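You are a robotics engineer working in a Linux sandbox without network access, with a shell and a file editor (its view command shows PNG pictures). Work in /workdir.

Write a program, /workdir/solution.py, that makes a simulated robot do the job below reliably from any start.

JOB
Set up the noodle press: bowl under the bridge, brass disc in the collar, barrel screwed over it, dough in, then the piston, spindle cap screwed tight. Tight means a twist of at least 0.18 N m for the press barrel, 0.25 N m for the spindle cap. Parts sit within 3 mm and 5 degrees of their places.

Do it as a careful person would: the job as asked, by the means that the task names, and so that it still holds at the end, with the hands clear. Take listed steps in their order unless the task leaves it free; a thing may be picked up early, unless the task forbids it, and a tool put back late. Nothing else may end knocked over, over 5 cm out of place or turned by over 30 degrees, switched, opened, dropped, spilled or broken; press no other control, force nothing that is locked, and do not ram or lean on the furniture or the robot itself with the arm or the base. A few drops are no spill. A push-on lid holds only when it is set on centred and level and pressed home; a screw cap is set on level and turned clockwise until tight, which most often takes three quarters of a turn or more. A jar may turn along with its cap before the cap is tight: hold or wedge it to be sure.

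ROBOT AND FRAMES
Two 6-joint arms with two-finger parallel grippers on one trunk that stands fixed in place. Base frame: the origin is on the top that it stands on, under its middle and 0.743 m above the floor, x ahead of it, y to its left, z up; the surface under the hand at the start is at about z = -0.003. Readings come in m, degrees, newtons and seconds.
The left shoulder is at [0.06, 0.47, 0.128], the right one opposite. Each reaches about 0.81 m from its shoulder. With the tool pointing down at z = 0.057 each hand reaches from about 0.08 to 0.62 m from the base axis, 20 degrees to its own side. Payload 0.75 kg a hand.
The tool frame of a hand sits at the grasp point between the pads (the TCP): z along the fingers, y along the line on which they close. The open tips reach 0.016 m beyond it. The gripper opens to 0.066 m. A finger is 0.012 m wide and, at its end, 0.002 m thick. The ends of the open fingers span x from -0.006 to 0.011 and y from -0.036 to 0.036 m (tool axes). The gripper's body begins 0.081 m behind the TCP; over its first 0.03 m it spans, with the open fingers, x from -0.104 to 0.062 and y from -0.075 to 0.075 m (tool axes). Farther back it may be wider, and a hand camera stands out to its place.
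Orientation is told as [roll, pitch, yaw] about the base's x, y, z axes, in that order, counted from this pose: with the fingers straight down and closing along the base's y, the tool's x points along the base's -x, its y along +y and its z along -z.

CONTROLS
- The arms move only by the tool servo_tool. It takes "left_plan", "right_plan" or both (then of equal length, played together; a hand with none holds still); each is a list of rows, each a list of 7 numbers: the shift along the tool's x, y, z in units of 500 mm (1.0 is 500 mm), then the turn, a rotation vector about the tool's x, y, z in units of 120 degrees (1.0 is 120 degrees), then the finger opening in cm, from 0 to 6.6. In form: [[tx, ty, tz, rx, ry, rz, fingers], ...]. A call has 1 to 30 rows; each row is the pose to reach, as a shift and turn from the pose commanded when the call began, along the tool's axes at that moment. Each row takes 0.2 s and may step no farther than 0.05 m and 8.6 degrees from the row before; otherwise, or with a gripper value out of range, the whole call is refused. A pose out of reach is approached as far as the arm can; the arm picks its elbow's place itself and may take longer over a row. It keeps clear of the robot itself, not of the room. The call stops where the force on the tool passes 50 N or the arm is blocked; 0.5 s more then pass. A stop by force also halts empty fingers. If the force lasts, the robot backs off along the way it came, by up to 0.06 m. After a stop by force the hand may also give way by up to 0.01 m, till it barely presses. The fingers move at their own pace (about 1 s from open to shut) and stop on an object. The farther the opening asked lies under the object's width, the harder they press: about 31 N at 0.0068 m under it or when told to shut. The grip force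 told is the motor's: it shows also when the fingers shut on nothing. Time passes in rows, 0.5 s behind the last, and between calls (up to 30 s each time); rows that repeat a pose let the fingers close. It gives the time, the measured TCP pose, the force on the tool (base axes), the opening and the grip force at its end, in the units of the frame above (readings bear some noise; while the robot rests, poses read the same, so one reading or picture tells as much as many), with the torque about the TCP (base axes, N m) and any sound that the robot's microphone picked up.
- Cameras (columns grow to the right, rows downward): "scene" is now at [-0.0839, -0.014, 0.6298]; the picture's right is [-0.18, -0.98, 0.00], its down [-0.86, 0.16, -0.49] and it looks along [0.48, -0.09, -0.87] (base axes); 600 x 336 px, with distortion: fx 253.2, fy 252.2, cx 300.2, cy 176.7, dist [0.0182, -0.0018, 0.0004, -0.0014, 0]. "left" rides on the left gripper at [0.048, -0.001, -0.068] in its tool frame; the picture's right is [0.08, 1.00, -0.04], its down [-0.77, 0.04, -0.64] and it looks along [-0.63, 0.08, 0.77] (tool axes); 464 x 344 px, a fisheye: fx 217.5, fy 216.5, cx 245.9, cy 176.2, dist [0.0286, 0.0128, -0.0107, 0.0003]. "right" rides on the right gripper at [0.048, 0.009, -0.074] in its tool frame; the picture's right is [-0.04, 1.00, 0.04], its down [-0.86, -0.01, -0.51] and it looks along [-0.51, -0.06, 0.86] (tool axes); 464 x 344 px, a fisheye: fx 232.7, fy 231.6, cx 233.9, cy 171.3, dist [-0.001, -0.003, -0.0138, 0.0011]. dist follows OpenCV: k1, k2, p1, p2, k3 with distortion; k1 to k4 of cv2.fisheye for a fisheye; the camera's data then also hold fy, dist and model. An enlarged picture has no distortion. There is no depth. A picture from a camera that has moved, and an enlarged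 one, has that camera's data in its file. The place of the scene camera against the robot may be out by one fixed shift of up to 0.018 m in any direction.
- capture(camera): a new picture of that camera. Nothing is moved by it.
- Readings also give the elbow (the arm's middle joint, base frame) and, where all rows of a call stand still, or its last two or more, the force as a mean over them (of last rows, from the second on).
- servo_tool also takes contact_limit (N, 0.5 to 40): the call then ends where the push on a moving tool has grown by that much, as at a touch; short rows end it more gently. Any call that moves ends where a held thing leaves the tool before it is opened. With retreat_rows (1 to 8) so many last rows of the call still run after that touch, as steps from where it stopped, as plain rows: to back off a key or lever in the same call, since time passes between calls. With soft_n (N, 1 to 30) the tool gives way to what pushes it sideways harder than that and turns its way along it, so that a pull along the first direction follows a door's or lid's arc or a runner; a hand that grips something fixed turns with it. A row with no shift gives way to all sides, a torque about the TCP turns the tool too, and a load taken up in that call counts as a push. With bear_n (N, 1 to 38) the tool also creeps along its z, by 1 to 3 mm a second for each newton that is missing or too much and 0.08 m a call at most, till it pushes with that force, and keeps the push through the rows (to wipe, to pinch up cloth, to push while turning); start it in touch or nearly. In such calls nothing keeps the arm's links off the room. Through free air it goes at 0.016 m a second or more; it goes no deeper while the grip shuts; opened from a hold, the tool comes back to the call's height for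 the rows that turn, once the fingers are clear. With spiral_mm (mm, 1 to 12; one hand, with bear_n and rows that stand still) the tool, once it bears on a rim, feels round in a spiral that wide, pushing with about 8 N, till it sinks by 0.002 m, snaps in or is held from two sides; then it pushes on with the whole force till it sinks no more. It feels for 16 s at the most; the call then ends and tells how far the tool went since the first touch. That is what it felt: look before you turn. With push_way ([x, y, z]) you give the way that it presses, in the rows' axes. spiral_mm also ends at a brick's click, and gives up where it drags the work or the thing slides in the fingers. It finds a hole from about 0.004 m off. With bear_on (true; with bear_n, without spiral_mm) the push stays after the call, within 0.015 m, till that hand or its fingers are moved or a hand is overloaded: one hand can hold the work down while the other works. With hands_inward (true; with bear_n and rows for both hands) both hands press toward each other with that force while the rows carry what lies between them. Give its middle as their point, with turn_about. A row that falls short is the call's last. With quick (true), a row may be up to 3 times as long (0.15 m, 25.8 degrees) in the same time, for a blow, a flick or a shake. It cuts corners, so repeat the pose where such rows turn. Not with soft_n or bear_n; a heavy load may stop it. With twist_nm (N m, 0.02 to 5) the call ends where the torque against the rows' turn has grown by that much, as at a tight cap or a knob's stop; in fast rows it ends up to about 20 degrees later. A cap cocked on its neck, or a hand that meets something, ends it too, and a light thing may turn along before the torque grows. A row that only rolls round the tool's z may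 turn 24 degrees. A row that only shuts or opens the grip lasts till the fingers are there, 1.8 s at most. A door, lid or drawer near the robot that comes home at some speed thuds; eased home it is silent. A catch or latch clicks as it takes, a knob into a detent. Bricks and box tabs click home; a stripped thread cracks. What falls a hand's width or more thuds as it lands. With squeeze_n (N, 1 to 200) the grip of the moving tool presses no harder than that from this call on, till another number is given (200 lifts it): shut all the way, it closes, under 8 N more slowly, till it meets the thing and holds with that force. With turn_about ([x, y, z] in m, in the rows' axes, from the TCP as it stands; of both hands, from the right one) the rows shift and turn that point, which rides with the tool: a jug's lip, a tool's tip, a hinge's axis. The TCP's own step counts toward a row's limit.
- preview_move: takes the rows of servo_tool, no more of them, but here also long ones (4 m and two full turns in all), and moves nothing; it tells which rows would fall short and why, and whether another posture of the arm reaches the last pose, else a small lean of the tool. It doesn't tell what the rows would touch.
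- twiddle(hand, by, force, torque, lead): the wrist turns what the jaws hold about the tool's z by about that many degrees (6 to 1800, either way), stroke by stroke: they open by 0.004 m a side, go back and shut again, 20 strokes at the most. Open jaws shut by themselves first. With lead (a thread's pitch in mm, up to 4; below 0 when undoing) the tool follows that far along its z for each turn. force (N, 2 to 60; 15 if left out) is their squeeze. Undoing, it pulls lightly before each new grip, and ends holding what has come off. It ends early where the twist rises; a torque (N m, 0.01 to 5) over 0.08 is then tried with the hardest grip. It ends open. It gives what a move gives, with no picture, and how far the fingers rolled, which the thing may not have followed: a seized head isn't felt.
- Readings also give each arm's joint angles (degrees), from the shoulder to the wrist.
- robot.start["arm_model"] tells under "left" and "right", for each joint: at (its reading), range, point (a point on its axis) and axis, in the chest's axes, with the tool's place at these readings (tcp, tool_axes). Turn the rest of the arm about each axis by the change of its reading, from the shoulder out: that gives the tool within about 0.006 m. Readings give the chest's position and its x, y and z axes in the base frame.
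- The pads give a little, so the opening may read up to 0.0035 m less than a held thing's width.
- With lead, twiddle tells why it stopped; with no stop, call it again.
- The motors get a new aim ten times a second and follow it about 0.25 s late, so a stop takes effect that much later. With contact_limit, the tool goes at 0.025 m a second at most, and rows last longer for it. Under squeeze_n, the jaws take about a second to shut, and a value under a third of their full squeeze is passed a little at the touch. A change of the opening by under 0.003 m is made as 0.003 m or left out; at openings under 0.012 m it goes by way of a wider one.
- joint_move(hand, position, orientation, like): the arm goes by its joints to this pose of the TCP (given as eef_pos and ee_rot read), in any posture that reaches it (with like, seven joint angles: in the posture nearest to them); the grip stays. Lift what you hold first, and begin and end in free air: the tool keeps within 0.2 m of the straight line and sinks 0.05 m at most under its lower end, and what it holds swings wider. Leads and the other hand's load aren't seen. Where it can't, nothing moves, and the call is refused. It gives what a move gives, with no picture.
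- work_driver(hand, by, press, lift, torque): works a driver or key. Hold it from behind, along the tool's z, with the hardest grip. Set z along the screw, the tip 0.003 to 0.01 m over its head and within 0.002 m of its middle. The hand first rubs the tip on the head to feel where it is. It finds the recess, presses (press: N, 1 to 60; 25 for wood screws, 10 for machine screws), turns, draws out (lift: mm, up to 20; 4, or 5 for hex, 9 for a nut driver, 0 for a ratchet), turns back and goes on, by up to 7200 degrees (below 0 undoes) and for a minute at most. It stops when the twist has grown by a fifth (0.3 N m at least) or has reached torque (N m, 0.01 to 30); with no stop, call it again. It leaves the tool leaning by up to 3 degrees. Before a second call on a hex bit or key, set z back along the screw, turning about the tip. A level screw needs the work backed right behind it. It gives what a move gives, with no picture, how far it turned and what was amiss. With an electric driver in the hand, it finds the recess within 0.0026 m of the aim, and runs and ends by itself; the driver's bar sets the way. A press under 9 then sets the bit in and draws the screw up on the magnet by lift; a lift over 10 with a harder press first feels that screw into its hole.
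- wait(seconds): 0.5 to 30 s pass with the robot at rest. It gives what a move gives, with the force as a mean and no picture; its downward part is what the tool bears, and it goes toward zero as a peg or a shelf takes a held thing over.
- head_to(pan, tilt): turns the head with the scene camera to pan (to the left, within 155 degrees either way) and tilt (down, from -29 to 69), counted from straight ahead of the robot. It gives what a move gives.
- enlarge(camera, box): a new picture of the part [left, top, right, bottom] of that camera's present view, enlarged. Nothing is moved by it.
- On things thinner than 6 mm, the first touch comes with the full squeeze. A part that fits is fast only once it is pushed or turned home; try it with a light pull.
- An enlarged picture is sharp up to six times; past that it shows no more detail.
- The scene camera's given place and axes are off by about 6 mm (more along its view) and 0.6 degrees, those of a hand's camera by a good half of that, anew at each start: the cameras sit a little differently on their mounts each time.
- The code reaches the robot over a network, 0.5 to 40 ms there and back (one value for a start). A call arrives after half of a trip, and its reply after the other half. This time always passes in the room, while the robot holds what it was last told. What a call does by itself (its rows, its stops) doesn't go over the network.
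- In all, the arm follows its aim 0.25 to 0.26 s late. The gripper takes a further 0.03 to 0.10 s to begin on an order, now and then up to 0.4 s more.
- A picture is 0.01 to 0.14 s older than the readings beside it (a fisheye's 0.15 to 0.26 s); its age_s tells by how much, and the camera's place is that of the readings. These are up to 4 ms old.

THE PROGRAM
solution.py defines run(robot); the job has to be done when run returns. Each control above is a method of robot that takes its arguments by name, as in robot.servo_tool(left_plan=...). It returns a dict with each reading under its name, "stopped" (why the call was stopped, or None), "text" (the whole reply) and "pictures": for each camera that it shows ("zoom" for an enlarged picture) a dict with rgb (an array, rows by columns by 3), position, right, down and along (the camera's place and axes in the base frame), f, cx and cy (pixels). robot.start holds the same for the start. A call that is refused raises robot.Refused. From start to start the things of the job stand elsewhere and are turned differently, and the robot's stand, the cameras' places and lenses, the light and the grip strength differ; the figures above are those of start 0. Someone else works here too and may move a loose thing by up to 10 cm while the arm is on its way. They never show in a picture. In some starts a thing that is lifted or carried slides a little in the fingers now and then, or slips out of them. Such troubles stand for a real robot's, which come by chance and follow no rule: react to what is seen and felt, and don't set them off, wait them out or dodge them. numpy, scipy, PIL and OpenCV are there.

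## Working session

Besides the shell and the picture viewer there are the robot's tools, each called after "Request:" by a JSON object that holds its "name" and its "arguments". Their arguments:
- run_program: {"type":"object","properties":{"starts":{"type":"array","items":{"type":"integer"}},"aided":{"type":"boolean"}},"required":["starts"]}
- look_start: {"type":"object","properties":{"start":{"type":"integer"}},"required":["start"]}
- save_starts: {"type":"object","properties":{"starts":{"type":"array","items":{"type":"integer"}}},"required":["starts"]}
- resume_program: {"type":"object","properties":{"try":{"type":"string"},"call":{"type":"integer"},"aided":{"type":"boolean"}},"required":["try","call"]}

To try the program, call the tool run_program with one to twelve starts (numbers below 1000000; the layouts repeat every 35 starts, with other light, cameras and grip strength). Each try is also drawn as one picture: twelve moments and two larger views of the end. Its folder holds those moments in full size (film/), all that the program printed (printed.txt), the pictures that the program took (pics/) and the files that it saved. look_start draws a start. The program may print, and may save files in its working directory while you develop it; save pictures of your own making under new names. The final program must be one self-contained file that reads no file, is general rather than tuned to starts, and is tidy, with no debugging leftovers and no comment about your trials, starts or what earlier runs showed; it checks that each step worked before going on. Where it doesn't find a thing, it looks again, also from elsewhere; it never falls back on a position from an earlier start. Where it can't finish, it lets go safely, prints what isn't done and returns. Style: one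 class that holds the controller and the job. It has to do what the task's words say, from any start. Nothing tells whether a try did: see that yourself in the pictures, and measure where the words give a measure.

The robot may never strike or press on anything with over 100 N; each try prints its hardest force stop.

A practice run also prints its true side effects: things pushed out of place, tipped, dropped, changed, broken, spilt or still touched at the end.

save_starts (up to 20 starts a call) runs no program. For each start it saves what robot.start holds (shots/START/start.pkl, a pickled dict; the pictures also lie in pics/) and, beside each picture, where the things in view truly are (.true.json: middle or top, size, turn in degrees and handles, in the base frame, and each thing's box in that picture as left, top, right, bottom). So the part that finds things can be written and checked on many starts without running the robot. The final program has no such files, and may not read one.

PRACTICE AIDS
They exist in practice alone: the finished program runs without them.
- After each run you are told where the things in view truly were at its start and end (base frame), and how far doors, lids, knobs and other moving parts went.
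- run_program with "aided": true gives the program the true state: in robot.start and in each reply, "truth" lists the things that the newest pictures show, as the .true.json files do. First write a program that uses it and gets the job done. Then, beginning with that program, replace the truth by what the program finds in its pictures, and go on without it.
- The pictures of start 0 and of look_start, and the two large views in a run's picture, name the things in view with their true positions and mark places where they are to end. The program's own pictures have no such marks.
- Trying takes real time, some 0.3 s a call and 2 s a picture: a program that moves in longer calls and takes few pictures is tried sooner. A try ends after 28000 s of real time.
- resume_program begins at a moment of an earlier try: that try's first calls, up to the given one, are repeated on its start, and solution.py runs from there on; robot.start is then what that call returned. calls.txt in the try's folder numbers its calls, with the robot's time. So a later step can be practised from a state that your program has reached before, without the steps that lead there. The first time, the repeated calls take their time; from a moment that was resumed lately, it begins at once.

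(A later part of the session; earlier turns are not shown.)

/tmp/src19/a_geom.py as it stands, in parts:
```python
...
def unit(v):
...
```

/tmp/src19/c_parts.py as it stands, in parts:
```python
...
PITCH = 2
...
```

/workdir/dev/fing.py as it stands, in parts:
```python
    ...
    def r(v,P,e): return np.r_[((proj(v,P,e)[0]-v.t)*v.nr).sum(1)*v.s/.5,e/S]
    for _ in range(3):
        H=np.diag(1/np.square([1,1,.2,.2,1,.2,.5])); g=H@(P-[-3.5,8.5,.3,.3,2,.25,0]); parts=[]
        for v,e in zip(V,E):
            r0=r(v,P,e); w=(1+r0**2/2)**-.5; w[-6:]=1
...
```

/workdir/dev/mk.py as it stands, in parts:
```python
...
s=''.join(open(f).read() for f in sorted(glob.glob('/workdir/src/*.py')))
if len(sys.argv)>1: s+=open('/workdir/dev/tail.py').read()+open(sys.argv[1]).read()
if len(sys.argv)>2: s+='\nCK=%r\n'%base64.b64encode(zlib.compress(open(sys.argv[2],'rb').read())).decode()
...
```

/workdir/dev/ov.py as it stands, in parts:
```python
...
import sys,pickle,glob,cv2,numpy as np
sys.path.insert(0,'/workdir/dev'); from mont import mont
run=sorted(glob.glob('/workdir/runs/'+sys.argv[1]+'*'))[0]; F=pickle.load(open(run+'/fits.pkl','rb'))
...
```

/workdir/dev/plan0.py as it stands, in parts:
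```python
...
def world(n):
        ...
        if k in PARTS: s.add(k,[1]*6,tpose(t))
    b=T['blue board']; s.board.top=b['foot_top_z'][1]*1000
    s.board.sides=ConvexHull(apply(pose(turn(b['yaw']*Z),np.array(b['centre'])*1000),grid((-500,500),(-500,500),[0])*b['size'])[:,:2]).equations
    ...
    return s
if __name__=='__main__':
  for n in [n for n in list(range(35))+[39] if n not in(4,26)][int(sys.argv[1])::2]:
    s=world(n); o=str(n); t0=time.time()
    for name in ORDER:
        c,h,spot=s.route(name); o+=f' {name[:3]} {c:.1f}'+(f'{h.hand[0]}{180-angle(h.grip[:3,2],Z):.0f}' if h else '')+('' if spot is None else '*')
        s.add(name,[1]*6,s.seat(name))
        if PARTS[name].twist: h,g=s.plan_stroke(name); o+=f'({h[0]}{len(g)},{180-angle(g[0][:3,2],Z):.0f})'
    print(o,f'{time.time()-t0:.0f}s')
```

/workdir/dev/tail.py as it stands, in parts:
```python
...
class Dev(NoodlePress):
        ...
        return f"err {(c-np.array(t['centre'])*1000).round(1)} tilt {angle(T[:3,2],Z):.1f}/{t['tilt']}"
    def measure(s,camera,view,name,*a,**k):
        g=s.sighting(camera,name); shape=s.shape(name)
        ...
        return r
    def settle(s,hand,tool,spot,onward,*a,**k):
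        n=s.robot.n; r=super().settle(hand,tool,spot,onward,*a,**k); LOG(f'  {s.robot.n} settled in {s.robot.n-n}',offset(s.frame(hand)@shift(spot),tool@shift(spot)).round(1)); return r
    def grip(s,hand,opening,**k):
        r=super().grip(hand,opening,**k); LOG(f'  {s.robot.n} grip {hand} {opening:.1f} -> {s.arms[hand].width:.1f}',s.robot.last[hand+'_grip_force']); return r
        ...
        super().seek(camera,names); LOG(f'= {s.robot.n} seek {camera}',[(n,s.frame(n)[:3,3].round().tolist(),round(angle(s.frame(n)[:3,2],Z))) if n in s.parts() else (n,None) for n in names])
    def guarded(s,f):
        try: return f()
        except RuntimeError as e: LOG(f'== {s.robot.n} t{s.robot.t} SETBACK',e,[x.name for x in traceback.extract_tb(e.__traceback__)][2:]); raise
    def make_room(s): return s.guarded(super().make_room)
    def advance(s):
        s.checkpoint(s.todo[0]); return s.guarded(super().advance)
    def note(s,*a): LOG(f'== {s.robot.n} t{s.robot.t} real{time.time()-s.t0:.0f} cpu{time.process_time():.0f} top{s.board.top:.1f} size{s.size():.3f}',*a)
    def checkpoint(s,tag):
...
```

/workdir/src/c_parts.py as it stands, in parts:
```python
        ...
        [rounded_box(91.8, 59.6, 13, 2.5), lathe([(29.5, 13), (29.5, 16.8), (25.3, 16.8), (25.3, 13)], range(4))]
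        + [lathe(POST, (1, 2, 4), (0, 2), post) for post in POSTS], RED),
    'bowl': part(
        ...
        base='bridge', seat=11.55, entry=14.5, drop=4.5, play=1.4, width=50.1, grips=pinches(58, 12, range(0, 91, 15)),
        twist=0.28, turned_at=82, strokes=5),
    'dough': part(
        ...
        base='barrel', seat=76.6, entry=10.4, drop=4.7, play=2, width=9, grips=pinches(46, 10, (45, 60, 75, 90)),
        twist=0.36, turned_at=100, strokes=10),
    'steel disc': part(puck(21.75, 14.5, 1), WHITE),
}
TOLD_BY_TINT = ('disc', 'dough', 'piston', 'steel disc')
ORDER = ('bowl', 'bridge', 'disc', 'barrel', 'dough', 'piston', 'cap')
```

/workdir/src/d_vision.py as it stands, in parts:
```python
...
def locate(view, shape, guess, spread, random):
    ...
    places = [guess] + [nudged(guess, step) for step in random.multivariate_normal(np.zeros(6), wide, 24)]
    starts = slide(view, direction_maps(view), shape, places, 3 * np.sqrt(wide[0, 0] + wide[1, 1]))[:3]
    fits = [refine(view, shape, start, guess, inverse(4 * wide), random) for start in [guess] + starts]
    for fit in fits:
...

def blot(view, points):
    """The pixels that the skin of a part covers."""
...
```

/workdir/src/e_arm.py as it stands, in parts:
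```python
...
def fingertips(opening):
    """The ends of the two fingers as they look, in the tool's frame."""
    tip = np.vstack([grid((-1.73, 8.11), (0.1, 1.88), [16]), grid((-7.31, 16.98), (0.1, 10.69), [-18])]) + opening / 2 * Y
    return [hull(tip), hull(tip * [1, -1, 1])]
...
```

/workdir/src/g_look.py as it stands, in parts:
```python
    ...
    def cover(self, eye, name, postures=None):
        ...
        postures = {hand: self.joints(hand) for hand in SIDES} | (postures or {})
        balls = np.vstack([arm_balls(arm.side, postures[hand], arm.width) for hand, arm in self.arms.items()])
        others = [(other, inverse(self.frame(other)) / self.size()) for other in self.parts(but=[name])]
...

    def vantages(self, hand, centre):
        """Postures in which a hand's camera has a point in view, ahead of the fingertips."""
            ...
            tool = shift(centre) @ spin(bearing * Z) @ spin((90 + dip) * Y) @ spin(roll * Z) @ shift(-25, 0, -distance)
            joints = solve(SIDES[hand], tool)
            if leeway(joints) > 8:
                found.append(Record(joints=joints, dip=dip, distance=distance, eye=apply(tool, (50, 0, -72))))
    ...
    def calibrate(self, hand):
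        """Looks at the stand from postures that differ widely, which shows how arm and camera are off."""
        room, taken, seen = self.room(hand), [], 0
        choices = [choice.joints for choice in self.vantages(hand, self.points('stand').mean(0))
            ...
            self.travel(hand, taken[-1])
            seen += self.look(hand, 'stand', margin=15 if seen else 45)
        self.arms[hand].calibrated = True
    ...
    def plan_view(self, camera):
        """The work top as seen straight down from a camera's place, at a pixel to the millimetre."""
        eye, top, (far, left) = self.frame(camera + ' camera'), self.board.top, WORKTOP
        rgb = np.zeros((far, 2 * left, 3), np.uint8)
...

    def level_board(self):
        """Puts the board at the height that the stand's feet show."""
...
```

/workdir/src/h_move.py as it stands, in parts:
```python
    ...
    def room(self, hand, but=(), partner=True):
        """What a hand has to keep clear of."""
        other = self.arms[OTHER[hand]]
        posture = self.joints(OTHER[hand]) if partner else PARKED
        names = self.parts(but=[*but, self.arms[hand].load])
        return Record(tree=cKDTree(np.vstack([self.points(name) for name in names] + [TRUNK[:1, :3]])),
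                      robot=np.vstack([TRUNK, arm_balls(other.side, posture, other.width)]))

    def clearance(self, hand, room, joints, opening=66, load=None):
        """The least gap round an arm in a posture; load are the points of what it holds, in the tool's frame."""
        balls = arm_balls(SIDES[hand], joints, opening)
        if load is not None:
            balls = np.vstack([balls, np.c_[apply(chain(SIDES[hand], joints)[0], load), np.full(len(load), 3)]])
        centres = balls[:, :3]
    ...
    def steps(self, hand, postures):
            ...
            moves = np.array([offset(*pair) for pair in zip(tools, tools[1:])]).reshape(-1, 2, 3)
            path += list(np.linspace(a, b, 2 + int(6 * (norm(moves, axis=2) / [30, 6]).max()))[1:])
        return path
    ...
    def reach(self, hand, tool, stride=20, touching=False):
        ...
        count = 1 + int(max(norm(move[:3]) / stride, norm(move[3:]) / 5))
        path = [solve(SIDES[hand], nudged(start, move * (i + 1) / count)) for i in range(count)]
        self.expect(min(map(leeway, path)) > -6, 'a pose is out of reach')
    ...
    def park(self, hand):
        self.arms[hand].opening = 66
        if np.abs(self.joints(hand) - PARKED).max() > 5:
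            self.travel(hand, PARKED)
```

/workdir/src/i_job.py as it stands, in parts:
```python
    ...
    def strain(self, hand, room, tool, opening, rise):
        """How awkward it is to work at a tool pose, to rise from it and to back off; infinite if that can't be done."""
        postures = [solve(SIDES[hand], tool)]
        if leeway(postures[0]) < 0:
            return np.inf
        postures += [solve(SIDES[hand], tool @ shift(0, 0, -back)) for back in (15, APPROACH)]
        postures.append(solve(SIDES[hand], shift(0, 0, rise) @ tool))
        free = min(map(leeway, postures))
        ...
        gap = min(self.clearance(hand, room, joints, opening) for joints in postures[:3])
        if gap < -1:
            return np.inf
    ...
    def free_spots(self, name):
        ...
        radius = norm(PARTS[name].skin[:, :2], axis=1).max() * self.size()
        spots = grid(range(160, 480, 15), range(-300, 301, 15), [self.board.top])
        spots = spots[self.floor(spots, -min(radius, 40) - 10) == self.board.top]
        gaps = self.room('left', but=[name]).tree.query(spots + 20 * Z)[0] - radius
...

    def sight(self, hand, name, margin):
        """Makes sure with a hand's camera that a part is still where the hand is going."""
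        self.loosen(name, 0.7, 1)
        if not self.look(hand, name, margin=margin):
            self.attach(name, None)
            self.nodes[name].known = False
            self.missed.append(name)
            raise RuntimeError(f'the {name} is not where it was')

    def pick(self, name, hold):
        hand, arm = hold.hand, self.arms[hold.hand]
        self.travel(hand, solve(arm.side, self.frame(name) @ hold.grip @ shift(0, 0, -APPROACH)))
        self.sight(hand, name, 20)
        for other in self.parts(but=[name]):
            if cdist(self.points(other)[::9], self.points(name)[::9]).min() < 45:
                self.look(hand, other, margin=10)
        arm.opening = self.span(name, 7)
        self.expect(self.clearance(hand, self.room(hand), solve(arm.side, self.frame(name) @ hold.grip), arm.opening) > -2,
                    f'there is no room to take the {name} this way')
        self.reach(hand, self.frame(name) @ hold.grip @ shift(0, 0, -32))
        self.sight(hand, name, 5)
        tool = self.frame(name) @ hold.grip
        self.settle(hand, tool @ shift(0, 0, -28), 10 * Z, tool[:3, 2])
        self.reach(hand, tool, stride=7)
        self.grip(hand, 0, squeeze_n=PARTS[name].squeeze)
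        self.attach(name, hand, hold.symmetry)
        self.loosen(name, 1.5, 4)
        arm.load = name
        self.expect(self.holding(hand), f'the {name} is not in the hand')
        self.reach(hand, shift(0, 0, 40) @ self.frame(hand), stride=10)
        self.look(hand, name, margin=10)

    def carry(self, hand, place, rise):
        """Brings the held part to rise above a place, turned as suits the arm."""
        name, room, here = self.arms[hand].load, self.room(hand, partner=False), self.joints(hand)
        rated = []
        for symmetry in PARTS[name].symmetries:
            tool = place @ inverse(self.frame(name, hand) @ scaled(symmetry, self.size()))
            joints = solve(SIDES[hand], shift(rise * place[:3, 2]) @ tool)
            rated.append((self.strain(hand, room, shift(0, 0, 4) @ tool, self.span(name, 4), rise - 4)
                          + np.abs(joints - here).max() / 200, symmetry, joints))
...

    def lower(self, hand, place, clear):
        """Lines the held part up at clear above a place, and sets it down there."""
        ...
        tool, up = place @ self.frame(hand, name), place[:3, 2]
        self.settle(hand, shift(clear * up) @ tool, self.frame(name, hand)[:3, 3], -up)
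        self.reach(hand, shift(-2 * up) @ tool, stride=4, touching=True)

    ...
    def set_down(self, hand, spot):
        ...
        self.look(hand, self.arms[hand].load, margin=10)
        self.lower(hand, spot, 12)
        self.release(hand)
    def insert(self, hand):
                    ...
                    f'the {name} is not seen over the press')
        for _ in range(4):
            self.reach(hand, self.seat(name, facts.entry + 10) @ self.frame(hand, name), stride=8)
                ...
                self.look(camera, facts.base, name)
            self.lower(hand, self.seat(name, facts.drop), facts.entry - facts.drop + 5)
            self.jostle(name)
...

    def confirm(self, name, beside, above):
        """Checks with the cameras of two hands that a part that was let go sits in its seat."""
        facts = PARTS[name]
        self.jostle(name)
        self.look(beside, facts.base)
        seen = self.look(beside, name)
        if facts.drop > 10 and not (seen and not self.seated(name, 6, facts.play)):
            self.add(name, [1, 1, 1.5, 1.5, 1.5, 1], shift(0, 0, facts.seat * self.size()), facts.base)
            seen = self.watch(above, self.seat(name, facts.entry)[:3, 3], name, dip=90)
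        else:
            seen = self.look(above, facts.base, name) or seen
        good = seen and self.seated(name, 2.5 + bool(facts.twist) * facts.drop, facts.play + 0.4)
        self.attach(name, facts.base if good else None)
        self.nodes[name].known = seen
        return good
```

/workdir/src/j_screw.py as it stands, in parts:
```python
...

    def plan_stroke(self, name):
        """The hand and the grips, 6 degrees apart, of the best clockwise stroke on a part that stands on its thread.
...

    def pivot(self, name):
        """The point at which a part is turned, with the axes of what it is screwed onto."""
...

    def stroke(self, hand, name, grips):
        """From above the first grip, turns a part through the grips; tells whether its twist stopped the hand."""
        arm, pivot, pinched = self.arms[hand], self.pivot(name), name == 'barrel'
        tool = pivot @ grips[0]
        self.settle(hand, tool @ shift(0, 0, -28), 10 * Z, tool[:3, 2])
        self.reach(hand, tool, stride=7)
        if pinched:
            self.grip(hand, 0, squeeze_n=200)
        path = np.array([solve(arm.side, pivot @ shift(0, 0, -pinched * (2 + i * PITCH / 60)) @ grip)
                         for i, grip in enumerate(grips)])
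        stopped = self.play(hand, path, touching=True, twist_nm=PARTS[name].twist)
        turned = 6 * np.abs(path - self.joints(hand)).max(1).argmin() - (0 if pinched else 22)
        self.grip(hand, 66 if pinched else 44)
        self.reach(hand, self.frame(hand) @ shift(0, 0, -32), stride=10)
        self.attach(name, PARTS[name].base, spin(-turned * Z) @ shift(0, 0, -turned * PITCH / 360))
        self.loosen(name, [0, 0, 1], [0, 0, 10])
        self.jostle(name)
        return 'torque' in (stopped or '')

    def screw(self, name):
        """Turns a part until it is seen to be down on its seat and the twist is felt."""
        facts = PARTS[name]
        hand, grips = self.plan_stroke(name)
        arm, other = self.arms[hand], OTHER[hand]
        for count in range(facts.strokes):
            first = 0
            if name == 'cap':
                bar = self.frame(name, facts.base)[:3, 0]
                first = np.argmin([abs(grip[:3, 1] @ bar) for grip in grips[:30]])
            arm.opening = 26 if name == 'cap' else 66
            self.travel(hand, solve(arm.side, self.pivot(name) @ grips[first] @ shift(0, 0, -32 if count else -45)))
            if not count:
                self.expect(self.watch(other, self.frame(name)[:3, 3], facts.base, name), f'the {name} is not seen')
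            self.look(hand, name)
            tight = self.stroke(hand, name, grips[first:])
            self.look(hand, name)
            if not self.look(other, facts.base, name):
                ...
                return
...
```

```bash
cd /workdir && cat > /tmp/p2.py <<'E'
import sys; sys.path.insert(0,'/workdir/dev'); from ed import *
sub('d','''    starts = slide(view, direction_maps(view), shape, places, 3 * np.sqrt(wide[0, 0] + wide[1, 1]))[:3]
''','''    across = np.c_[np.eye(2), -guess[:2, 3] / guess[2, 3]]
    starts = slide(view, direction_maps(view), shape, places, 3 * np.sqrt(np.trace(across @ wide[:3, :3] @ across.T)))[:3]
''')
sub('d','''def blot(view''','''def purity(view, tint, points):
    """The share of the points in sight that have a tint."""
    pixels = project(view, points[~view.covered(points)]).astype(int)
    x, y = pixels[((pixels >= 0) & (pixels < view.rgb.shape[1::-1])).all(1)].T
    return tinted(view, tint)[y, x].sum() / (len(x) + 1)


def blot(view''')
# ---- looking
sub('g',"arm_balls(arm.side, postures[hand], arm.width)","self.balls(hand, postures[hand], arm.width)")
cut('g','    def measure(','    def vantages','''    def measure(self, camera, view, name, astray):
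        """Fits a part to a picture and takes that in if it matches.

        If it matches poorly where it is believed to be, it is tried about that many mm and degrees astray.
        """
        eye, size, guess = self.frame(camera + ' camera'), self.size(), self.sighting(camera, name)
        covered = self.cover(eye[:3, 3], name)
        view.covered = lambda points: covered(apply(eye, points * size))
        slopes = self.slopes(lambda: self.sighting(camera, name))
        spread = slopes @ self.covariance @ slopes.T
        fit = near = locate(view, self.shape(name), guess, spread, self.random)
        if astray and near.score < MATCH + 0.12:
            far = locate(view, self.shape(name), guess, spread + astray ** 2 * np.eye(6), self.random)
            fit = far if far.score > near.score + 0.12 and far.share > 0.7 * near.share else near
        moved = fit is not near or fit.oddness > 25
        fit.good = fit.score >= MATCH + 0.08 * moved and (
            name not in TOLD_BY_TINT or purity(view, PARTS[name].tint, apply(fit.place, PARTS[name].skin)) > 0.45)
        if fit.good:
            for mover in [name] * moved + ['stand'] * (moved and self.nodes[name].parent in PARTS):
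                self.loosen(mover, norm(fit.surprise[:3]), norm(fit.surprise[3:]))
            self.fuse(slopes, fit.surprise, fit.information)
        return fit

    def look(self, camera, *names, margin=0, astray=4):
        """Measures parts in one picture; tells whether it showed them all."""
        points = np.vstack([self.points(name)[::7] for name in names])
        view = self.snap(camera, points + margin * unit(points - points.mean(0)))
        return bool(view) and all([self.measure(camera, view, name, astray).good for name in names])

    def check_bracket(self, hand):
        """Measures by the fingertips how a hand's camera sits; tells whether it could."""
        shape, guess = fingertips(self.arms[hand].width), self.frame(hand, hand + ' camera')
        view = self.snap(hand, apply(self.frame(hand), np.vstack([solid.corners for solid in shape])))
        if not view:
            return False
        view.covered = lambda points: apply(inverse(guess), points)[:, 2] < -16
        slopes = self.slopes(lambda: self.frame(hand, hand + ' camera'))
        fit = locate(view, shape, guess, slopes @ self.covariance @ slopes.T, self.random)
        self.fuse(slopes, fit.surprise, fit.information * (fit.score > MATCH))
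        return fit.score > MATCH

''')
sub('g',"            joints = solve(SIDES[hand], tool)\n","            joints = self.posture(hand, tool)\n")
sub('g',"room, taken, seen = self.room(hand), [], 0","room, taken, seen, checked = self.room(hand), [], 0, False")
sub('g',"""            seen += self.look(hand, 'stand', margin=15 if seen else 45)""","""            checked = checked or self.check_bracket(hand)
            seen += self.look(hand, 'stand', margin=25 if seen else 55)""")
sub('g',"eye, top, (far, left) = self.frame(camera + ' camera'), self.board.top, WORKTOP","eye, top, (far, left) = self.frame(camera + ' camera'), self.top(), WORKTOP")
cut('g','    def level_board',None,'''    def ground(self, name):
        """Takes in that a loose part rests on the board or on the table, unless it is unclear on which."""
        eye, points = self.frame('scene camera'), self.points(name)
        rays = self.board.rays @ eye[:3, :3].T
        self.board.sides = ConvexHull(eye[:2, 3] + rays[:, :2] / rays[:, 2:] * (self.top() - eye[2, 3])).equations
        gaps, other = (points[:, 2] - self.floor(points, margin) for margin in (12, -12))
        foot = PARTS[name].skin[gaps < gaps.min() + 2].mean(0)
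        slopes = self.slopes(lambda: shift(apply(self.frame(name), foot * self.size()) - self.top() * Z))
        gap = gaps[gaps < gaps.min() + 1].mean()
        if other.min() - gap < 2 and gap ** 2 < 9 * ((slopes @ self.covariance @ slopes.T)[2, 2] + 4):
            self.fuse(slopes, np.r_[-gap * Z, 0, 0, 0], np.diag([0, 0, 0.4, 0, 0, 0]))

    def seek(self, camera, names):
        """Searches all of the work top that a camera sees for the parts, the large ones first."""
        view = self.plan_view(camera)
        relative = inverse(self.frame(camera + ' camera')) @ view.frame
        if self.board.rays is None:
            self.find_board(view)
        for name in sorted(names, key=lambda name: -len(PARTS[name].skin)):
            free = np.ones(view.rgb.shape[:2], bool)
            for other in self.parts():
                points = apply(inverse(relative), self.points(other, camera + ' camera'))
                free &= ~(blot(view, points) & tinted(view, PARTS[other].tint))
            places = [self.frame(camera + ' camera') @ relative @ scaled(place, self.size())
                      for place in search(view, PARTS[name], free, 0.12 if name == 'stand' else 0.35, self.random)]
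            for place in [place for place in places if cdist([place[:3, 3]], TRUNK[:, :3]).min() > 90][:3]:
                self.add(name, [20, 20, 20, 5, 5, 5], place)
                ray = np.r_[unit(self.sighting(camera, name)[:3, 3]), 0, 0, 0]
                self.fuse(self.slopes(lambda: self.sighting(camera, name)), np.zeros(6), (np.eye(6) - np.outer(ray, ray)) / 16)
                self.nodes[name].known = self.look(camera, name, margin=10, astray=0)
                if self.nodes[name].known:
                    self.ground(name)
                    break

    def survey(self):
        """Makes sure of the loose parts. What is not where it was is sought, if need be with the hands' cameras too."""
        def missing():
            return [name for name in PARTS if name not in self.parts()]
        for name in self.parts():
            if not self.nodes[name].parent:
                self.loosen(name, 0.5, 0.5)
                self.nodes[name].known = self.look('scene', name, margin=10, astray=0)
                if self.nodes[name].known:
                    self.ground(name)
        wanted = self.todo[0]
        if wanted in missing() and wanted in self.nodes and 'stand' not in missing():
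            if norm((self.frame(wanted) - self.seat(wanted))[:2, 3]) < 60:
                self.recheck(wanted)
        if missing():
            self.seek('scene', [name for name in missing() if self.missed.count(name) % 3 < 2])
        for waist, hand in itertools.product((55, 25), SIDES):
            if {'stand', wanted} & set(missing()):
                self.travel(hand, LOOKOUT + [waist, 0, 0, 0, 0, 0])
                self.seek(hand, missing())
                self.park(hand)
        for name in ('stand', wanted):
            self.expect(name not in missing(), f'the {name} is not found')
''')
# ---- moving
sub('h',"        other = self.arms[OTHER[hand]]\n        posture = self.joints(OTHER[hand]) if partner else PARKED\n","        other = OTHER[hand]\n        posture = self.joints(other) if partner else PARKED\n")
sub('h',"arm_balls(other.side, posture, other.width)","self.balls(other, posture, self.arms[other].width)")
sub('h',"balls = arm_balls(SIDES[hand], joints, opening)","balls = self.balls(hand, joints, opening)")
sub('h',"            balls = np.vstack([balls, np.c_[apply(chain(SIDES[hand], joints)[0], load), np.full(len(load), 3)]])",
 "            load = apply(self.frame(hand + ' base') @ chain(SIDES[hand], joints)[0], load)\n            balls = np.vstack([balls, np.c_[load, np.full(len(load), 3)]])")
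sub('h',"/ [30, 6]).max()","/ [30, 5.8]).max()")
sub('h',"path = [solve(SIDES[hand], nudged(","path = [self.posture(hand, nudged(")
cut('h','    def settle','    def grip','''    def settle(self, hand, tool, spot, onward, tolerance):
        """Brings a spot of the tool exactly to where it is in a pose, from which the tool will go onward.

        The joints stick and jump, so each takes a slow run-up in the direction in which it will go on.
        """
        goal = self.posture(hand, tool)
        run_up = RUN_UP * np.where(self.posture(hand, shift(5 * onward) @ tool) > goal, 1, -1)
        for count in range(8):
            aim = goal + 0.4 * (count > 1) * (self.joints(hand) - goal)
            self.move(hand, self.steps(hand, [self.joints(hand), aim - run_up]) + list(np.linspace(aim - run_up, aim, 6)))
            miss = offset(tool @ shift(spot), self.frame(hand) @ shift(spot))
            if norm(np.r_[miss[:3] - 0.75 * onward * (miss[:3] @ onward), 0.5 * miss[3:]]) < tolerance * (1 + count / 7):
                return

''')
# ---- handling
sub('i',"postures = [solve(SIDES[hand], tool)]","postures = [self.posture(hand, tool)]")
sub('i',"[solve(SIDES[hand], tool @ shift(0, 0, -back))","[self.posture(hand, tool @ shift(0, 0, -back))")
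sub('i',"postures.append(solve(SIDES[hand], shift","postures.append(self.posture(hand, shift")
sub('i',"        if gap < -1:","        if gap < -3:")
sub('i',"[self.board.top])","[self.top()])"); sub('i',"== self.board.top]","== self.top()]")
sub('i',"joints = solve(SIDES[hand], shift(rise","joints = self.posture(hand, shift(rise")
cut('i','    def sight(','    def carry','''    def sight(self, hand, name, margin):
        """Makes sure with a hand's camera that a part is still where the hand is going."""
        self.loosen(name, 0.7, 1)
        if not self.look(hand, name, margin=margin):
            self.forget(name)
            raise RuntimeError(f'the {name} is not where it was')

    def forget(self, name):
        """Has a loose part sought anew."""
        if not self.nodes[name].parent:
            self.nodes[name].known = False
            self.missed.append(name)

    def grasp(self, hand, name, grip):
        """Shuts a hand on a part, at a tool pose in the part's frame."""
        arm = self.arms[hand]
        self.travel(hand, self.posture(hand, self.frame(name) @ grip @ shift(0, 0, -APPROACH)))
        self.sight(hand, name, 20)
        for other in self.parts(but=[name]):
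            if not self.nodes[other].parent and cdist(self.points(other)[::9], self.points(name)[::9]).min() < 45:
                self.look(hand, other, margin=10, astray=0)
        arm.opening = self.span(name, 7)
        self.expect(self.clearance(hand, self.room(hand), self.posture(hand, self.frame(name) @ grip), arm.opening) > -4,
                    f'there is no room to take the {name} this way')
        self.reach(hand, self.frame(name) @ grip @ shift(0, 0, -32))
        self.sight(hand, name, 5)
        tool = self.frame(name) @ grip
        self.settle(hand, tool @ shift(0, 0, -22), 10 * Z, tool[:3, 2], 1.3)
        self.reach(hand, tool, stride=4)
        self.grip(hand, 0, squeeze_n=PARTS[name].squeeze)

    def pick(self, name, hold):
        hand, arm = hold.hand, self.arms[hold.hand]
        self.grasp(hand, name, hold.grip)
        self.attach(name, hand, hold.symmetry)
        self.loosen(name, 1.5, 4)
        arm.load, arm.taken_at = name, self.frame(hand)
        self.expect(self.holding(hand), f'the {name} is not in the hand')
        self.reach(hand, shift(0, 0, 40) @ self.frame(hand), stride=10)
        self.look(hand, name, margin=10)

''')
sub('i',"self.frame(name, hand)[:3, 3], -up)","self.frame(name, hand)[:3, 3], -up, tolerance)")
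sub('i',"def lower(self, hand, place, clear):","def lower(self, hand, place, clear, tolerance):")
sub('i',"@ tool, stride=4, touching=True)","@ tool, stride=2.5, touching=True)")
sub('i',"self.lower(hand, spot, 12)","self.lower(hand, spot, 12, 3)")
sub('i',"facts.entry - facts.drop + 5)","facts.entry - facts.drop + 5, 0.7)")
sub('i',"for _ in range(4):","for _ in range(6):")
cut('i','    def confirm(',None,'''    def confirm(self, name, beside, above):
        """Checks with the cameras of two hands that a part that was let go sits in its seat."""
        facts = PARTS[name]
        self.jostle(name)
        self.look(beside, facts.base)
        sunken = facts.drop > 10
        seen = self.look(beside, name, astray=0 if sunken else 4)
        if sunken:
            stuck = self.frame(name)
            self.add(name, [1, 1, 1.5, 1.5, 1.5, 1], shift(0, 0, facts.seat * self.size()), facts.base)
            if self.watch(above, self.seat(name, facts.entry)[:3, 3], facts.base, name, dip=90):
                seen = True
            else:
                self.add(name, [2] * 6, stuck)
        else:
            self.look(above, facts.base)
            seen = self.look(above, name) or seen
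        good = seen and self.seated(name, 2.5 + bool(facts.twist) * facts.drop, facts.play + 0.4)
        self.attach(name, facts.base if good else None)
        self.nodes[name].known = seen
        return good

    def recheck(self, name):
        """Looks whether a part that was lost over the press has fallen into its seat or lies on it."""
        facts = PARTS[name]
        above, beside = sorted(SIDES, key=lambda hand: norm(self.frame('stand', hand + ' base')[:3, 3]))
        self.add(name, [3, 3, 3, 5, 5, 5], pose(self.frame(name)[:3, :3], self.seat(name, facts.drop)[:3, 3]))
        for hand, dip in ((above, 90), (beside, 25)):
            self.watch(hand, self.seat(name, facts.entry)[:3, 3], facts.base, dip=dip)
        self.confirm(name, beside, above)
        self.make_room()
''')
sub('c',"twist=0.28, turned_at=82, strokes=5","twist=0.28, turned_at=82"); sub('c',"turned_at=100, strokes=10","turned_at=100")
sub('c',"TOLD_BY_TINT =","""BRACES = [end @ shift(-70 * np.sign(lean), 0, 0) @ grip for end in PARTS['bridge'].symmetries
          for lean, grip in pinches(6, 9, range(15, 91, 15)).items()]
TOLD_BY_TINT =""")
cut('j','    def plan_stroke','    def pivot','''    def strokes(self, hand, name):
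        """For some leans, the grips, 6 degrees apart, of a hand's longest clockwise stroke on a part.

        The barrel is pinched, so a leaning hand swings round it. The cap's bar is only driven by the fingers' edges,
        so a leaning hand just rolls.
        """
        place, room, longest = self.pivot(name), self.room(hand, but=[name], partner=False), {}
        x, y, _ = -(inverse(place) @ SHOULDERS[hand])[:3, 3]
        for lean in (0, 10, 20, 30):
            tilt, run, before = spin((180 - lean) * Y), [], None
            for step in range(0, 720, 6):
                if name == 'cap':
                    grip = spin(np.degrees(np.arctan2(y, x)) * Z) @ tilt @ spin(step * Z)
                else:
                    grip = spin(-step * Z) @ tilt
                joints, back = (self.posture(hand, place @ grip @ shift(0, 0, -d)) for d in (0, 32))
                if min(leeway(joints), leeway(back)) < 0 or self.clearance(hand, room, joints) < 5:
                    run = []
                    continue
                run = run + [grip] if run and np.abs(joints - before).max() < 20 else [grip]
                before, longest[lean] = joints, max(longest.get(lean, []), run, key=len)
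        return longest

    def plan_screwing(self, name):
        """The hand and stroke that turn a part, and the grip with which the other hand steadies the bridge meanwhile."""
        rated = []
        for hand, other in OTHER.items():
            room = self.room(other)
            for lean, grips in self.strokes(hand, name).items():
                sweep = [self.balls(hand, self.posture(hand, self.pivot(name) @ grip), 66) for grip in grips[::3]]
                room.robot = np.vstack([TRUNK, np.vstack(sweep) + [0, 0, 0, 8]])
                costs = [self.strain(other, room, self.frame('bridge') @ scaled(brace, self.size()), 66, 0) for brace in BRACES]
                brace = scaled(BRACES[np.argmin(costs)], self.size()) if min(costs) < np.inf else None
                rated.append((min(40, *costs) + lean / 2 - len(grips), hand, grips, brace))
        self.expect(rated, f'the {name} is out of reach')
        return min(rated, key=lambda item: item[0])[1:]

''')
cut('j','    def stroke(','    def make_room','''    def stroke(self, hand, name, grips):
        """Turns a part through the grips; tells how far it went and whether its twist stopped the hand."""
        arm, pinched = self.arms[hand], name == 'barrel'
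        if not pinched:
            bar = self.frame(name, PARTS[name].base)[:3, 0]
            grips = grips[np.argmin([abs(grip[:3, 1] @ bar) for grip in grips[:30]]):]
        arm.opening = 66 if pinched else 26
        self.travel(hand, self.posture(hand, self.pivot(name) @ grips[0] @ shift(0, 0, -38)))
        self.sight(hand, name, 5)
        pivot = self.pivot(name)
        self.settle(hand, pivot @ grips[0] @ shift(0, 0, -28), 10 * Z, (pivot @ grips[0])[:3, 2], 1.6)
        self.reach(hand, pivot @ grips[0], stride=5)
        if pinched:
            self.grip(hand, 0, squeeze_n=200)
        path = np.array([self.posture(hand, pivot @ shift(0, 0, -pinched * (2 + i * PITCH / 60)) @ grip)
                         for i, grip in enumerate(grips)])
        stopped = self.play(hand, path, touching=True, twist_nm=PARTS[name].twist)
        turned = 6 * np.abs(path - self.joints(hand)).max(1).argmin() - (0 if pinched else 22)
        self.grip(hand, 66 if pinched else 44)
        self.reach(hand, self.frame(hand) @ shift(0, 0, -36), stride=10)
        self.attach(name, PARTS[name].base, spin(-turned * Z) @ shift(0, 0, -turned * PITCH / 360))
        self.loosen(name, [0, 0, 1], [0, 0, 10])
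        self.jostle(name)
        self.look(hand, name)
        return turned, 'torque' in (stopped or '')

    def screw(self, name):
        """Turns a part until its twist stops the hand twice at the same place, and checks that it is down on its seat."""
        facts = PARTS[name]
        hand, grips, brace = self.plan_screwing(name)
        other, total, stopped = OTHER[hand], 0, False
        if brace is not None:
            self.grasp(other, 'bridge', brace)
            self.loosen('stand', [2, 2, 0.3], [0.3, 0.3, 2])
        while total < 1400:
            before, (turned, stopped) = stopped, self.stroke(hand, name, grips)
            if before and stopped and turned < 35:
                break
            total += max(turned, 80)
        if brace is not None:
            self.grip(other, 66)
            self.reach(other, self.frame(other) @ shift(0, 0, -APPROACH), stride=10)
            self.loosen('stand', [1, 1, 0.3], [0.3, 0.3, 1])
        self.loosen(name, [0.5, 0.5, 1.5], 1)
        self.expect(self.watch(other, self.frame(name)[:3, 3], facts.base, name), f'the {name} is not seen')
        if not self.seated(name, facts.drop - 1, 4):
            self.attach(name, None)
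        self.expect(self.seated(name, 1.3, 2.5), f'the {name} is not screwed down')

    # ------------------------------------------------------------ the job

    def advance(self):
        """Takes the next step: gets to know an arm, hands a part on, puts it in or screws it tight."""
        self.survey()
        for hand, arm in self.arms.items():
            if not arm.calibrated:
                return self.calibrate(hand)
        name = self.todo[0]
        if self.nodes[name].parent != PARTS[name].base:
            cost, hold, spot = self.route(name)
            if cost == np.inf:
                for other in self.parts(but=['stand']):
                    self.forget(other)
                raise RuntimeError(f'there is no way to take the {name}')
            self.pick(name, hold)
            if spot is not None:
                return self.set_down(hold.hand, spot)
            self.insert(hold.hand)
            if PARTS[name].twist:
                return None
        elif PARTS[name].twist:
            self.screw(name)
        return self.todo.remove(name)

    def unload(self, hand):
        """Puts what a hand still holds back where it was taken; what it has lost will be sought."""
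        arm, name = self.arms[hand], self.arms[hand].load
        self.grip(hand, 0)
        lost = not self.holding(hand)
        if not lost:
            self.reach(hand, shift(0, 0, 30) @ self.frame(hand), stride=10)
            self.park(OTHER[hand])
            self.travel(hand, self.posture(hand, shift(0, 0, 40) @ arm.taken_at))
            self.reach(hand, arm.taken_at, stride=4, touching=True)
        self.release(hand)
        self.nodes[name].known = not lost

''')
# dev logging
T='/workdir/dev/tail.py'
sub(T,"top{s.board.top:.1f}","top{s.top():.1f}")
sub(T,"    def guarded(","""    def check_bracket(s,hand):
        r=super().check_bracket(hand); LOG(f'= {s.robot.n} bracket {hand} {r}',s.state[s.nodes[hand+' camera'].slot].round(1)); return r
    def calibrate(s,hand):
        super().calibrate(hand); LOG(f'= {s.robot.n} calibrated {hand}',*[s.state[s.nodes[hand+k].slot][:6].round(1) for k in('',' base',' camera')])
    def plan_screwing(s,name):
        r=super().plan_screwing(name); LOG(f'= {s.robot.n} screwing {name}',r[0],len(r[1]),round(180-angle(r[1][0][:3,2],Z)),r[2] is not None and (round(180-angle(r[2][:3,2],Z)),r[2][2,0]>0)); return r
    def stroke(s,hand,name,grips):
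        r=super().stroke(hand,name,grips); LOG(f'= {s.robot.n} stroke',*r,(inverse(s.seat(name))@s.frame(name))[:3,3].round(1)); return r
    def guarded(""")
P='/workdir/dev/plan0.py'
sub(P,"s.board.top=b['foot_top_z'][1]*1000","s.state[1]=b['foot_top_z'][1]*1000-BOARD")
sub(P,"h,g=s.plan_stroke(name); o+=f'({h[0]}{len(g)},{180-angle(g[0][:3,2],Z):.0f})'","h,g,b=s.plan_screwing(name); o+=f'({h[0]}{len(g)},{180-angle(g[0][:3,2],Z):.0f},'+('NONE)' if b is None else f'{(180-angle(b[:3,2],Z))*np.sign(b[2,0]):.0f})')")
E
python3 /tmp/p2.py && (python3 dev/plan0.py 0 > /tmp/a0 & python3 dev/plan0.py 1 > /tmp/a1; wait; cat /tmp/a0 /tmp/a1 | sort -n | sed 's/ bow.* bar/ bar/; s/ dou.* cap/ cap/')
```

```text
0 bar 1.8l45(r56,0,60) cap 3.1l60(r56,0,45) 6s
1 bar 4.5l75(l56,0,60) cap 3.6l60(l57,0,60) 6s
2 bar 4.1r75(r56,0,45) cap 2.9l60(r57,0,-45) 5s
3 bar 4.9r75(l56,0,45) cap 3.0l60(l57,10,30) 7s
5 bar 2.0l45(l56,0,60) cap 2.5l45(r56,0,60) 6s
6 bar 1.8l45(l56,0,NONE) cap 2.9l60(l56,0,NONE) 5s
7 bar 1.7l45(r56,0,NONE) cap 3.0l60(l57,30,30) 6s
8 bar 1.8l45(l56,0,60) cap 2.9l60(r57,0,60) 6s
9 bar 2.8l60(l56,0,60) cap 2.9l45(l57,0,60) 7s
10 bar 2.4r45(r56,0,60) cap 2.8l60(r57,0,30) 6s
11 bar 2.0l30(l56,0,60) cap 2.5l45(l57,10,-45) 6s
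12 bar 1.8l45(r56,0,45) cap 2.8l45(r56,10,30) 7s
13 bar 1.8l45(r56,0,60) cap 4.2r75(l56,10,60) 6s
14 bar 1.8l30(l56,0,60) cap 2.9l45(r56,0,60) 6s
15 bar 6.6l90(r56,0,45) cap 6.7l60*(r56,0,-45) 8s
16 bar 1.6l30(l56,0,NONE) cap 2.8l60(r57,0,30) 7s
17 bar 2.3l45(r56,0,45) cap 2.6l45(r56,20,30) 7s
18 bar 1.7l45(l56,0,60) cap 2.9l60(l56,20,30) 5s
19 bar 1.5l45(r56,0,NONE) cap 3.0r60(r57,0,NONE) 5s
20 bar 4.0l75(l56,0,60) cap 2.9r60(r56,0,60) 6s
21 bar 2.1l45(l56,0,60) cap 2.9r60(l56,10,45) 7s
22 bar 3.2l60(l56,0,60) cap 3.0l60(l57,0,60) 6s
23 bar 2.4l45(l56,0,NONE) cap 2.9l60(r56,30,30) 7s
24 bar 2.5l45(r56,0,NONE) cap 3.1l60(l57,30,30) 6s
25 bar 3.1l60(l56,0,45) cap 2.8l60(l56,10,45) 7s
27 bar 2.4l45(r56,0,60) cap 3.5l60(l57,0,60) 6s
28 bar 3.0l60(r56,0,45) cap 2.9l60(r57,10,30) 7s
29 bar 2.0r45(l56,0,NONE) cap 3.3l60(r57,10,30) 6s
30 bar 2.0l45(r56,0,NONE) cap 3.0l60(l57,20,45) 6s
31 bar 2.5l45(l56,0,60) cap 2.9l60(l56,0,60) 6s
32 bar 1.8l45(l56,0,NONE) cap 3.2l45(r56,20,30) 7s
33 bar 2.1l45(r56,0,60) cap 3.8l60(r56,10,60) 6s
34 bar 1.6l45(r56,0,60) cap 3.1l60(r56,0,-45) 6s
39 bar 3.0l45(l56,0,60) cap 4.2l75(l57,0,60) 6s
```

```bash
cd /workdir && cat > /tmp/p3.py <<'E'
import sys; sys.path.insert(0,'/workdir/dev'); from ed import *
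cut('c',"BRACES = [","TOLD_BY_TINT","""BRACES = [post @ spin(bearing * Z) @ grip for post in POSTS for bearing in range(0, 360, 20)
          for grip in pinches(88, 5, (30, 45, 60, 75)).values()]
""")
sub('c',"for post in POSTS], RED),","for post in POSTS], RED, width=9.6),")
cut('j','    def plan_screwing','    def pivot','''    def plan_screwing(self, name):
        """The hand and stroke that turn a part, and the grip by which the other hand holds a post of the stand."""
        strokes = [(lean / 2 - len(grips), hand, grips) for hand in SIDES for lean, grips in self.strokes(hand, name).items()]
        braces, best = [scaled(brace, self.size()) for brace in BRACES], (np.inf,)
        for effort, hand, grips in sorted(strokes, key=lambda stroke: stroke[0]):
            if effort + 1 < best[0]:
                room = self.room(OTHER[hand])
                sweep = [self.balls(hand, self.posture(hand, self.pivot(name) @ grip), 66) for grip in grips[::3]]
                room.robot = np.vstack([TRUNK, np.vstack(sweep) + [0, 0, 0, 8]])
                for brace in braces:
                    cost = effort + self.strain(OTHER[hand], room, self.frame('stand') @ brace, self.span('stand', 7), 0)
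                    best = min(best, (cost, hand, grips, brace), key=lambda plan: plan[0])
        self.expect(best[0] < np.inf, f'the {name} is out of reach')
        return best[1:]

''')
sub('j','''        if brace is not None:
            self.grasp(other, 'bridge', brace)
            self.loosen('stand', [2, 2, 0.3], [0.3, 0.3, 2])
''','''        self.grasp(other, 'stand', brace)
        self.loosen('stand', [1.5, 1.5, 0.3], [0.3, 0.3, 1.5])
''')
sub('j','''        while total < 1400:
''','''        while total < 1400:
            self.expect(self.arms[other].width > self.span('stand', -2.5), 'the stand is not held')
''')
sub('j','''        if brace is not None:
            self.grip(other, 66)
            self.reach(other, self.frame(other) @ shift(0, 0, -APPROACH), stride=10)
            self.loosen('stand', [1, 1, 0.3], [0.3, 0.3, 1])
''','''        self.grip(other, self.span('stand', 7))
        self.reach(other, self.frame(other) @ shift(0, 0, -APPROACH), stride=10)
        self.loosen('stand', [1, 1, 0.3], [0.3, 0.3, 1])
''')
sub('j','''        self.jostle(name)
        self.look(hand, name)
        return turned''','''        self.loosen('stand', [1, 1, 0.1], [0.2, 0.2, 1])
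        self.jostle(name)
        self.look(hand, 'bridge', name)
        return turned''')
sub('g','''        for _ in range(3):
            if choices:
                self.travel(''','''        self.arms[hand].opening = 66
        for _ in range(3):
            if choices:
                self.travel(''')
E
python3 /tmp/p3.py && sed -i 's/for name in ORDER:/for name in ORDER:\n        if len(sys.argv)>2: s.add(name,[1]*6,s.seat(name)); o+=scr(s,name); continue/' dev/plan0.py && python3 - <<'E'
s=open('/workdir/dev/plan0.py').read()
i=s.index("        if PARTS[name].twist"); j=s.index("\n",i)
s=s[:i]+"        o+=scr(s,name)"+s[j:]
s=s.replace("if __name__","""def scr(s,name):
    if not PARTS[name].twist: return ''
    try: h,g,b=s.plan_screwing(name)
    except RuntimeError: return '(NONE)'
    return f'({h[0]}{len(g)},{180-angle(g[0][:3,2],Z):.0f},{(180-angle(b[:3,2],Z))*np.sign(b[2,0]):.0f})'
if __name__""")
open('/workdir/dev/plan0.py','w').write(s)
E
(python3 dev/plan0.py 0 s > /tmp/a0 & python3 dev/plan0.py 1 s > /tmp/a1; wait; cat /tmp/a0 /tmp/a1 | sort -n | paste - - -)
```

```text
0(r56,0,60)(r56,0,30) 3s	1(l56,0,60)(l57,0,30) 3s	2(r56,0,60)(r57,0,60) 2s
3(l56,0,45)(l57,10,30) 5s	5(r56,0,60)(r56,0,30) 5s	6(l56,0,60)(l56,0,-45) 1s
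7(r56,0,60)(r57,0,60) 2s	8(l56,0,60)(r57,0,60) 5s	9(r56,0,60)(l57,0,30) 5s
10(r56,0,60)(r57,0,30) 3s	11(l56,0,60)(l57,10,60) 3s	12(r56,0,45)(l56,0,30) 4s
13(l56,0,60)(l56,10,60) 5s	14(l56,0,60)(r56,0,30) 5s	15(r56,0,-60)(r56,0,-45) 1s
16(l56,0,60)(r57,0,60) 4s	17(r56,0,45)(l56,0,30) 4s	18(r56,0,60)(r56,20,30) 5s
19(r56,0,60)(r57,0,-45) 2s	20(r56,0,60)(r56,0,30) 4s	21(r56,0,60)(r57,0,60) 5s
22(l56,0,60)(l57,0,30) 3s	23(l56,0,60)(l56,0,-45) 3s	24(r56,0,60)(r57,0,30) 2s
25(l56,0,45)(r56,0,60) 5s	27(r56,0,45)(l57,0,30) 5s	28(r56,0,45)(r57,10,30) 5s
29(r56,0,45)(r57,10,30) 4s	30(r56,0,60)(r56,0,30) 3s	31(l56,0,60)(l56,0,30) 3s
32(l56,0,60)(l56,0,30) 3s	33(r56,0,60)(r56,10,30) 3s	34(r56,0,45)(r56,0,30) 2s
39(l56,0,60)(l57,0,30) 3s		
```

```bash
cd /workdir && cat > /tmp/p4.py <<'E'
import sys; sys.path.insert(0,'/workdir/dev'); from ed import *
sub('i','''        arm = self.arms[hand]
        self.travel(hand, self.posture(hand, self.frame(name) @ grip @ shift(0, 0, -APPROACH)))
        self.sight(hand, name, 20)''','''        arm, mark = self.arms[hand], 'bridge' if name == 'stand' else name
        self.travel(hand, self.posture(hand, self.frame(name) @ grip @ shift(0, 0, -APPROACH)))
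        self.sight(hand, mark, 20)''')
sub('i','''        self.sight(hand, name, 5)
        tool = self.frame(name) @ grip''','''        self.sight(hand, mark, 5)
        tool = self.frame(name) @ grip''')
sub('i',"        self.loosen(name, 0.7, 1)\n","        self.loosen('stand' if self.nodes[name].parent else name, 0.7, 0.8)\n")
E
python3 /tmp/p4.py; cat > /tmp/t.py <<'E'
import sys,glob,pickle
exec(''.join(open(f).read() for f in sorted(glob.glob('/workdir/src/*.py')))+open('dev/tail.py').read())
R=[]
for v,M,w,T in pickle.load(open('dev/fing.pkl','rb')):
    view=Record(**v); view.covered=lambda p:apply(inverse(M),p)[:,2]<-16
    f=locate(view,fingertips(2*w),M,np.diag(np.square([2.6,2.6,3,.4,.4,.4])),np.random.default_rng(0)); R.append([f.score,f.share,f.oddness,*offset(f.place@shift(0,0,10),T@shift(0,0,10))])
R=np.array(R); print(R.min(0),R.mean(0),R.max(0),R.std(0),sep='\n')
E
python3 /tmp/t.py; python3 dev/mk.py dev/full.py
```

```text
[ 0.31  0.37  0.5  -2.65 -0.27 -8.2  -0.22 -0.78 -0.23]
[ 0.73  0.65  3.51 -0.01  0.03 -0.04  0.19 -0.01 -0.  ]
[0.89 1.   8.81 2.02 3.82 5.02 0.46 0.41 0.13]
[0.13 0.17 2.03 0.41 0.53 1.19 0.11 0.2  0.06]
1459 lines 78834
```

```bash
cd /workdir && echo 'print(R[(np.abs(R[:,3:6]).max(1)>.8)|(R[:,0]<.55)])' >> /tmp/t.py && python3 /tmp/t.py
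```

```text
[ 0.31  0.37  0.5  -2.65 -0.27 -8.2  -0.22 -0.78 -0.23]
[ 0.73  0.65  3.51 -0.01  0.03 -0.04  0.19 -0.01 -0.  ]
[0.89 1.   8.81 2.02 3.82 5.02 0.46 0.41 0.13]
[0.13 0.17 2.03 0.41 0.53 1.19 0.11 0.2  0.06]
[[ 0.5   0.91  7.43  0.07 -0.27  0.34  0.46 -0.01  0.13]
 [ 0.5   0.88  1.06 -0.   -0.11  0.17  0.15  0.08 -0.09]
 [ 0.51  1.    5.98 -0.05 -0.08  0.02  0.23  0.24  0.06]
 [ 0.51  0.89  1.98  0.04 -0.08 -0.02  0.25 -0.21 -0.04]
 [ 0.31  0.47  1.46 -2.65  3.82  5.02  0.01 -0.78  0.01]
 [ 0.48  1.    6.1  -0.01 -0.01 -0.01 -0.07  0.02 -0.04]
 [ 0.51  1.    1.69  0.01 -0.05  0.09 -0.02 -0.17 -0.04]
 [ 0.52  0.9   3.02  0.   -0.13  0.12  0.22  0.07  0.07]
 [ 0.53  0.99  3.04  0.06 -0.13  0.13  0.26 -0.16  0.1 ]
 [ 0.51  0.96  1.01  0.05 -0.14  0.18  0.21 -0.19 -0.01]
 [ 0.53  1.    4.02  0.02 -0.03 -0.08  0.2  -0.15 -0.02]
 [ 0.67  0.42  0.8   2.02  1.88 -8.2   0.37  0.18  0.12]
 [ 0.5   0.86  2.39  0.04 -0.04 -0.04  0.22 -0.28 -0.06]]
```

```bash
cd /workdir && sed -i 's/grid((-7.31, 16.98), (0.1, 10.69), \[-18\])/grid((-9.27, 20.12), (0.1, 13.79), [-30])/' src/e_arm.py && python3 /tmp/t.py; python3 dev/mk.py dev/full.py
```

```text
[ 0.3   0.29  0.44 -2.75 -0.15 -0.24 -0.21 -0.66 -0.24]
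[ 0.81  0.44  3.47 -0.04  0.01  0.06  0.19 -0.01 -0.01]
[0.89 0.52 8.36 0.06 3.97 4.87 0.54 0.38 0.09]
[0.08 0.06 2.   0.34 0.49 0.6  0.11 0.2  0.05]
[[ 0.3   0.37  1.61 -2.75  3.97  4.87  0.11 -0.66 -0.11]]
1459 lines 78834
```

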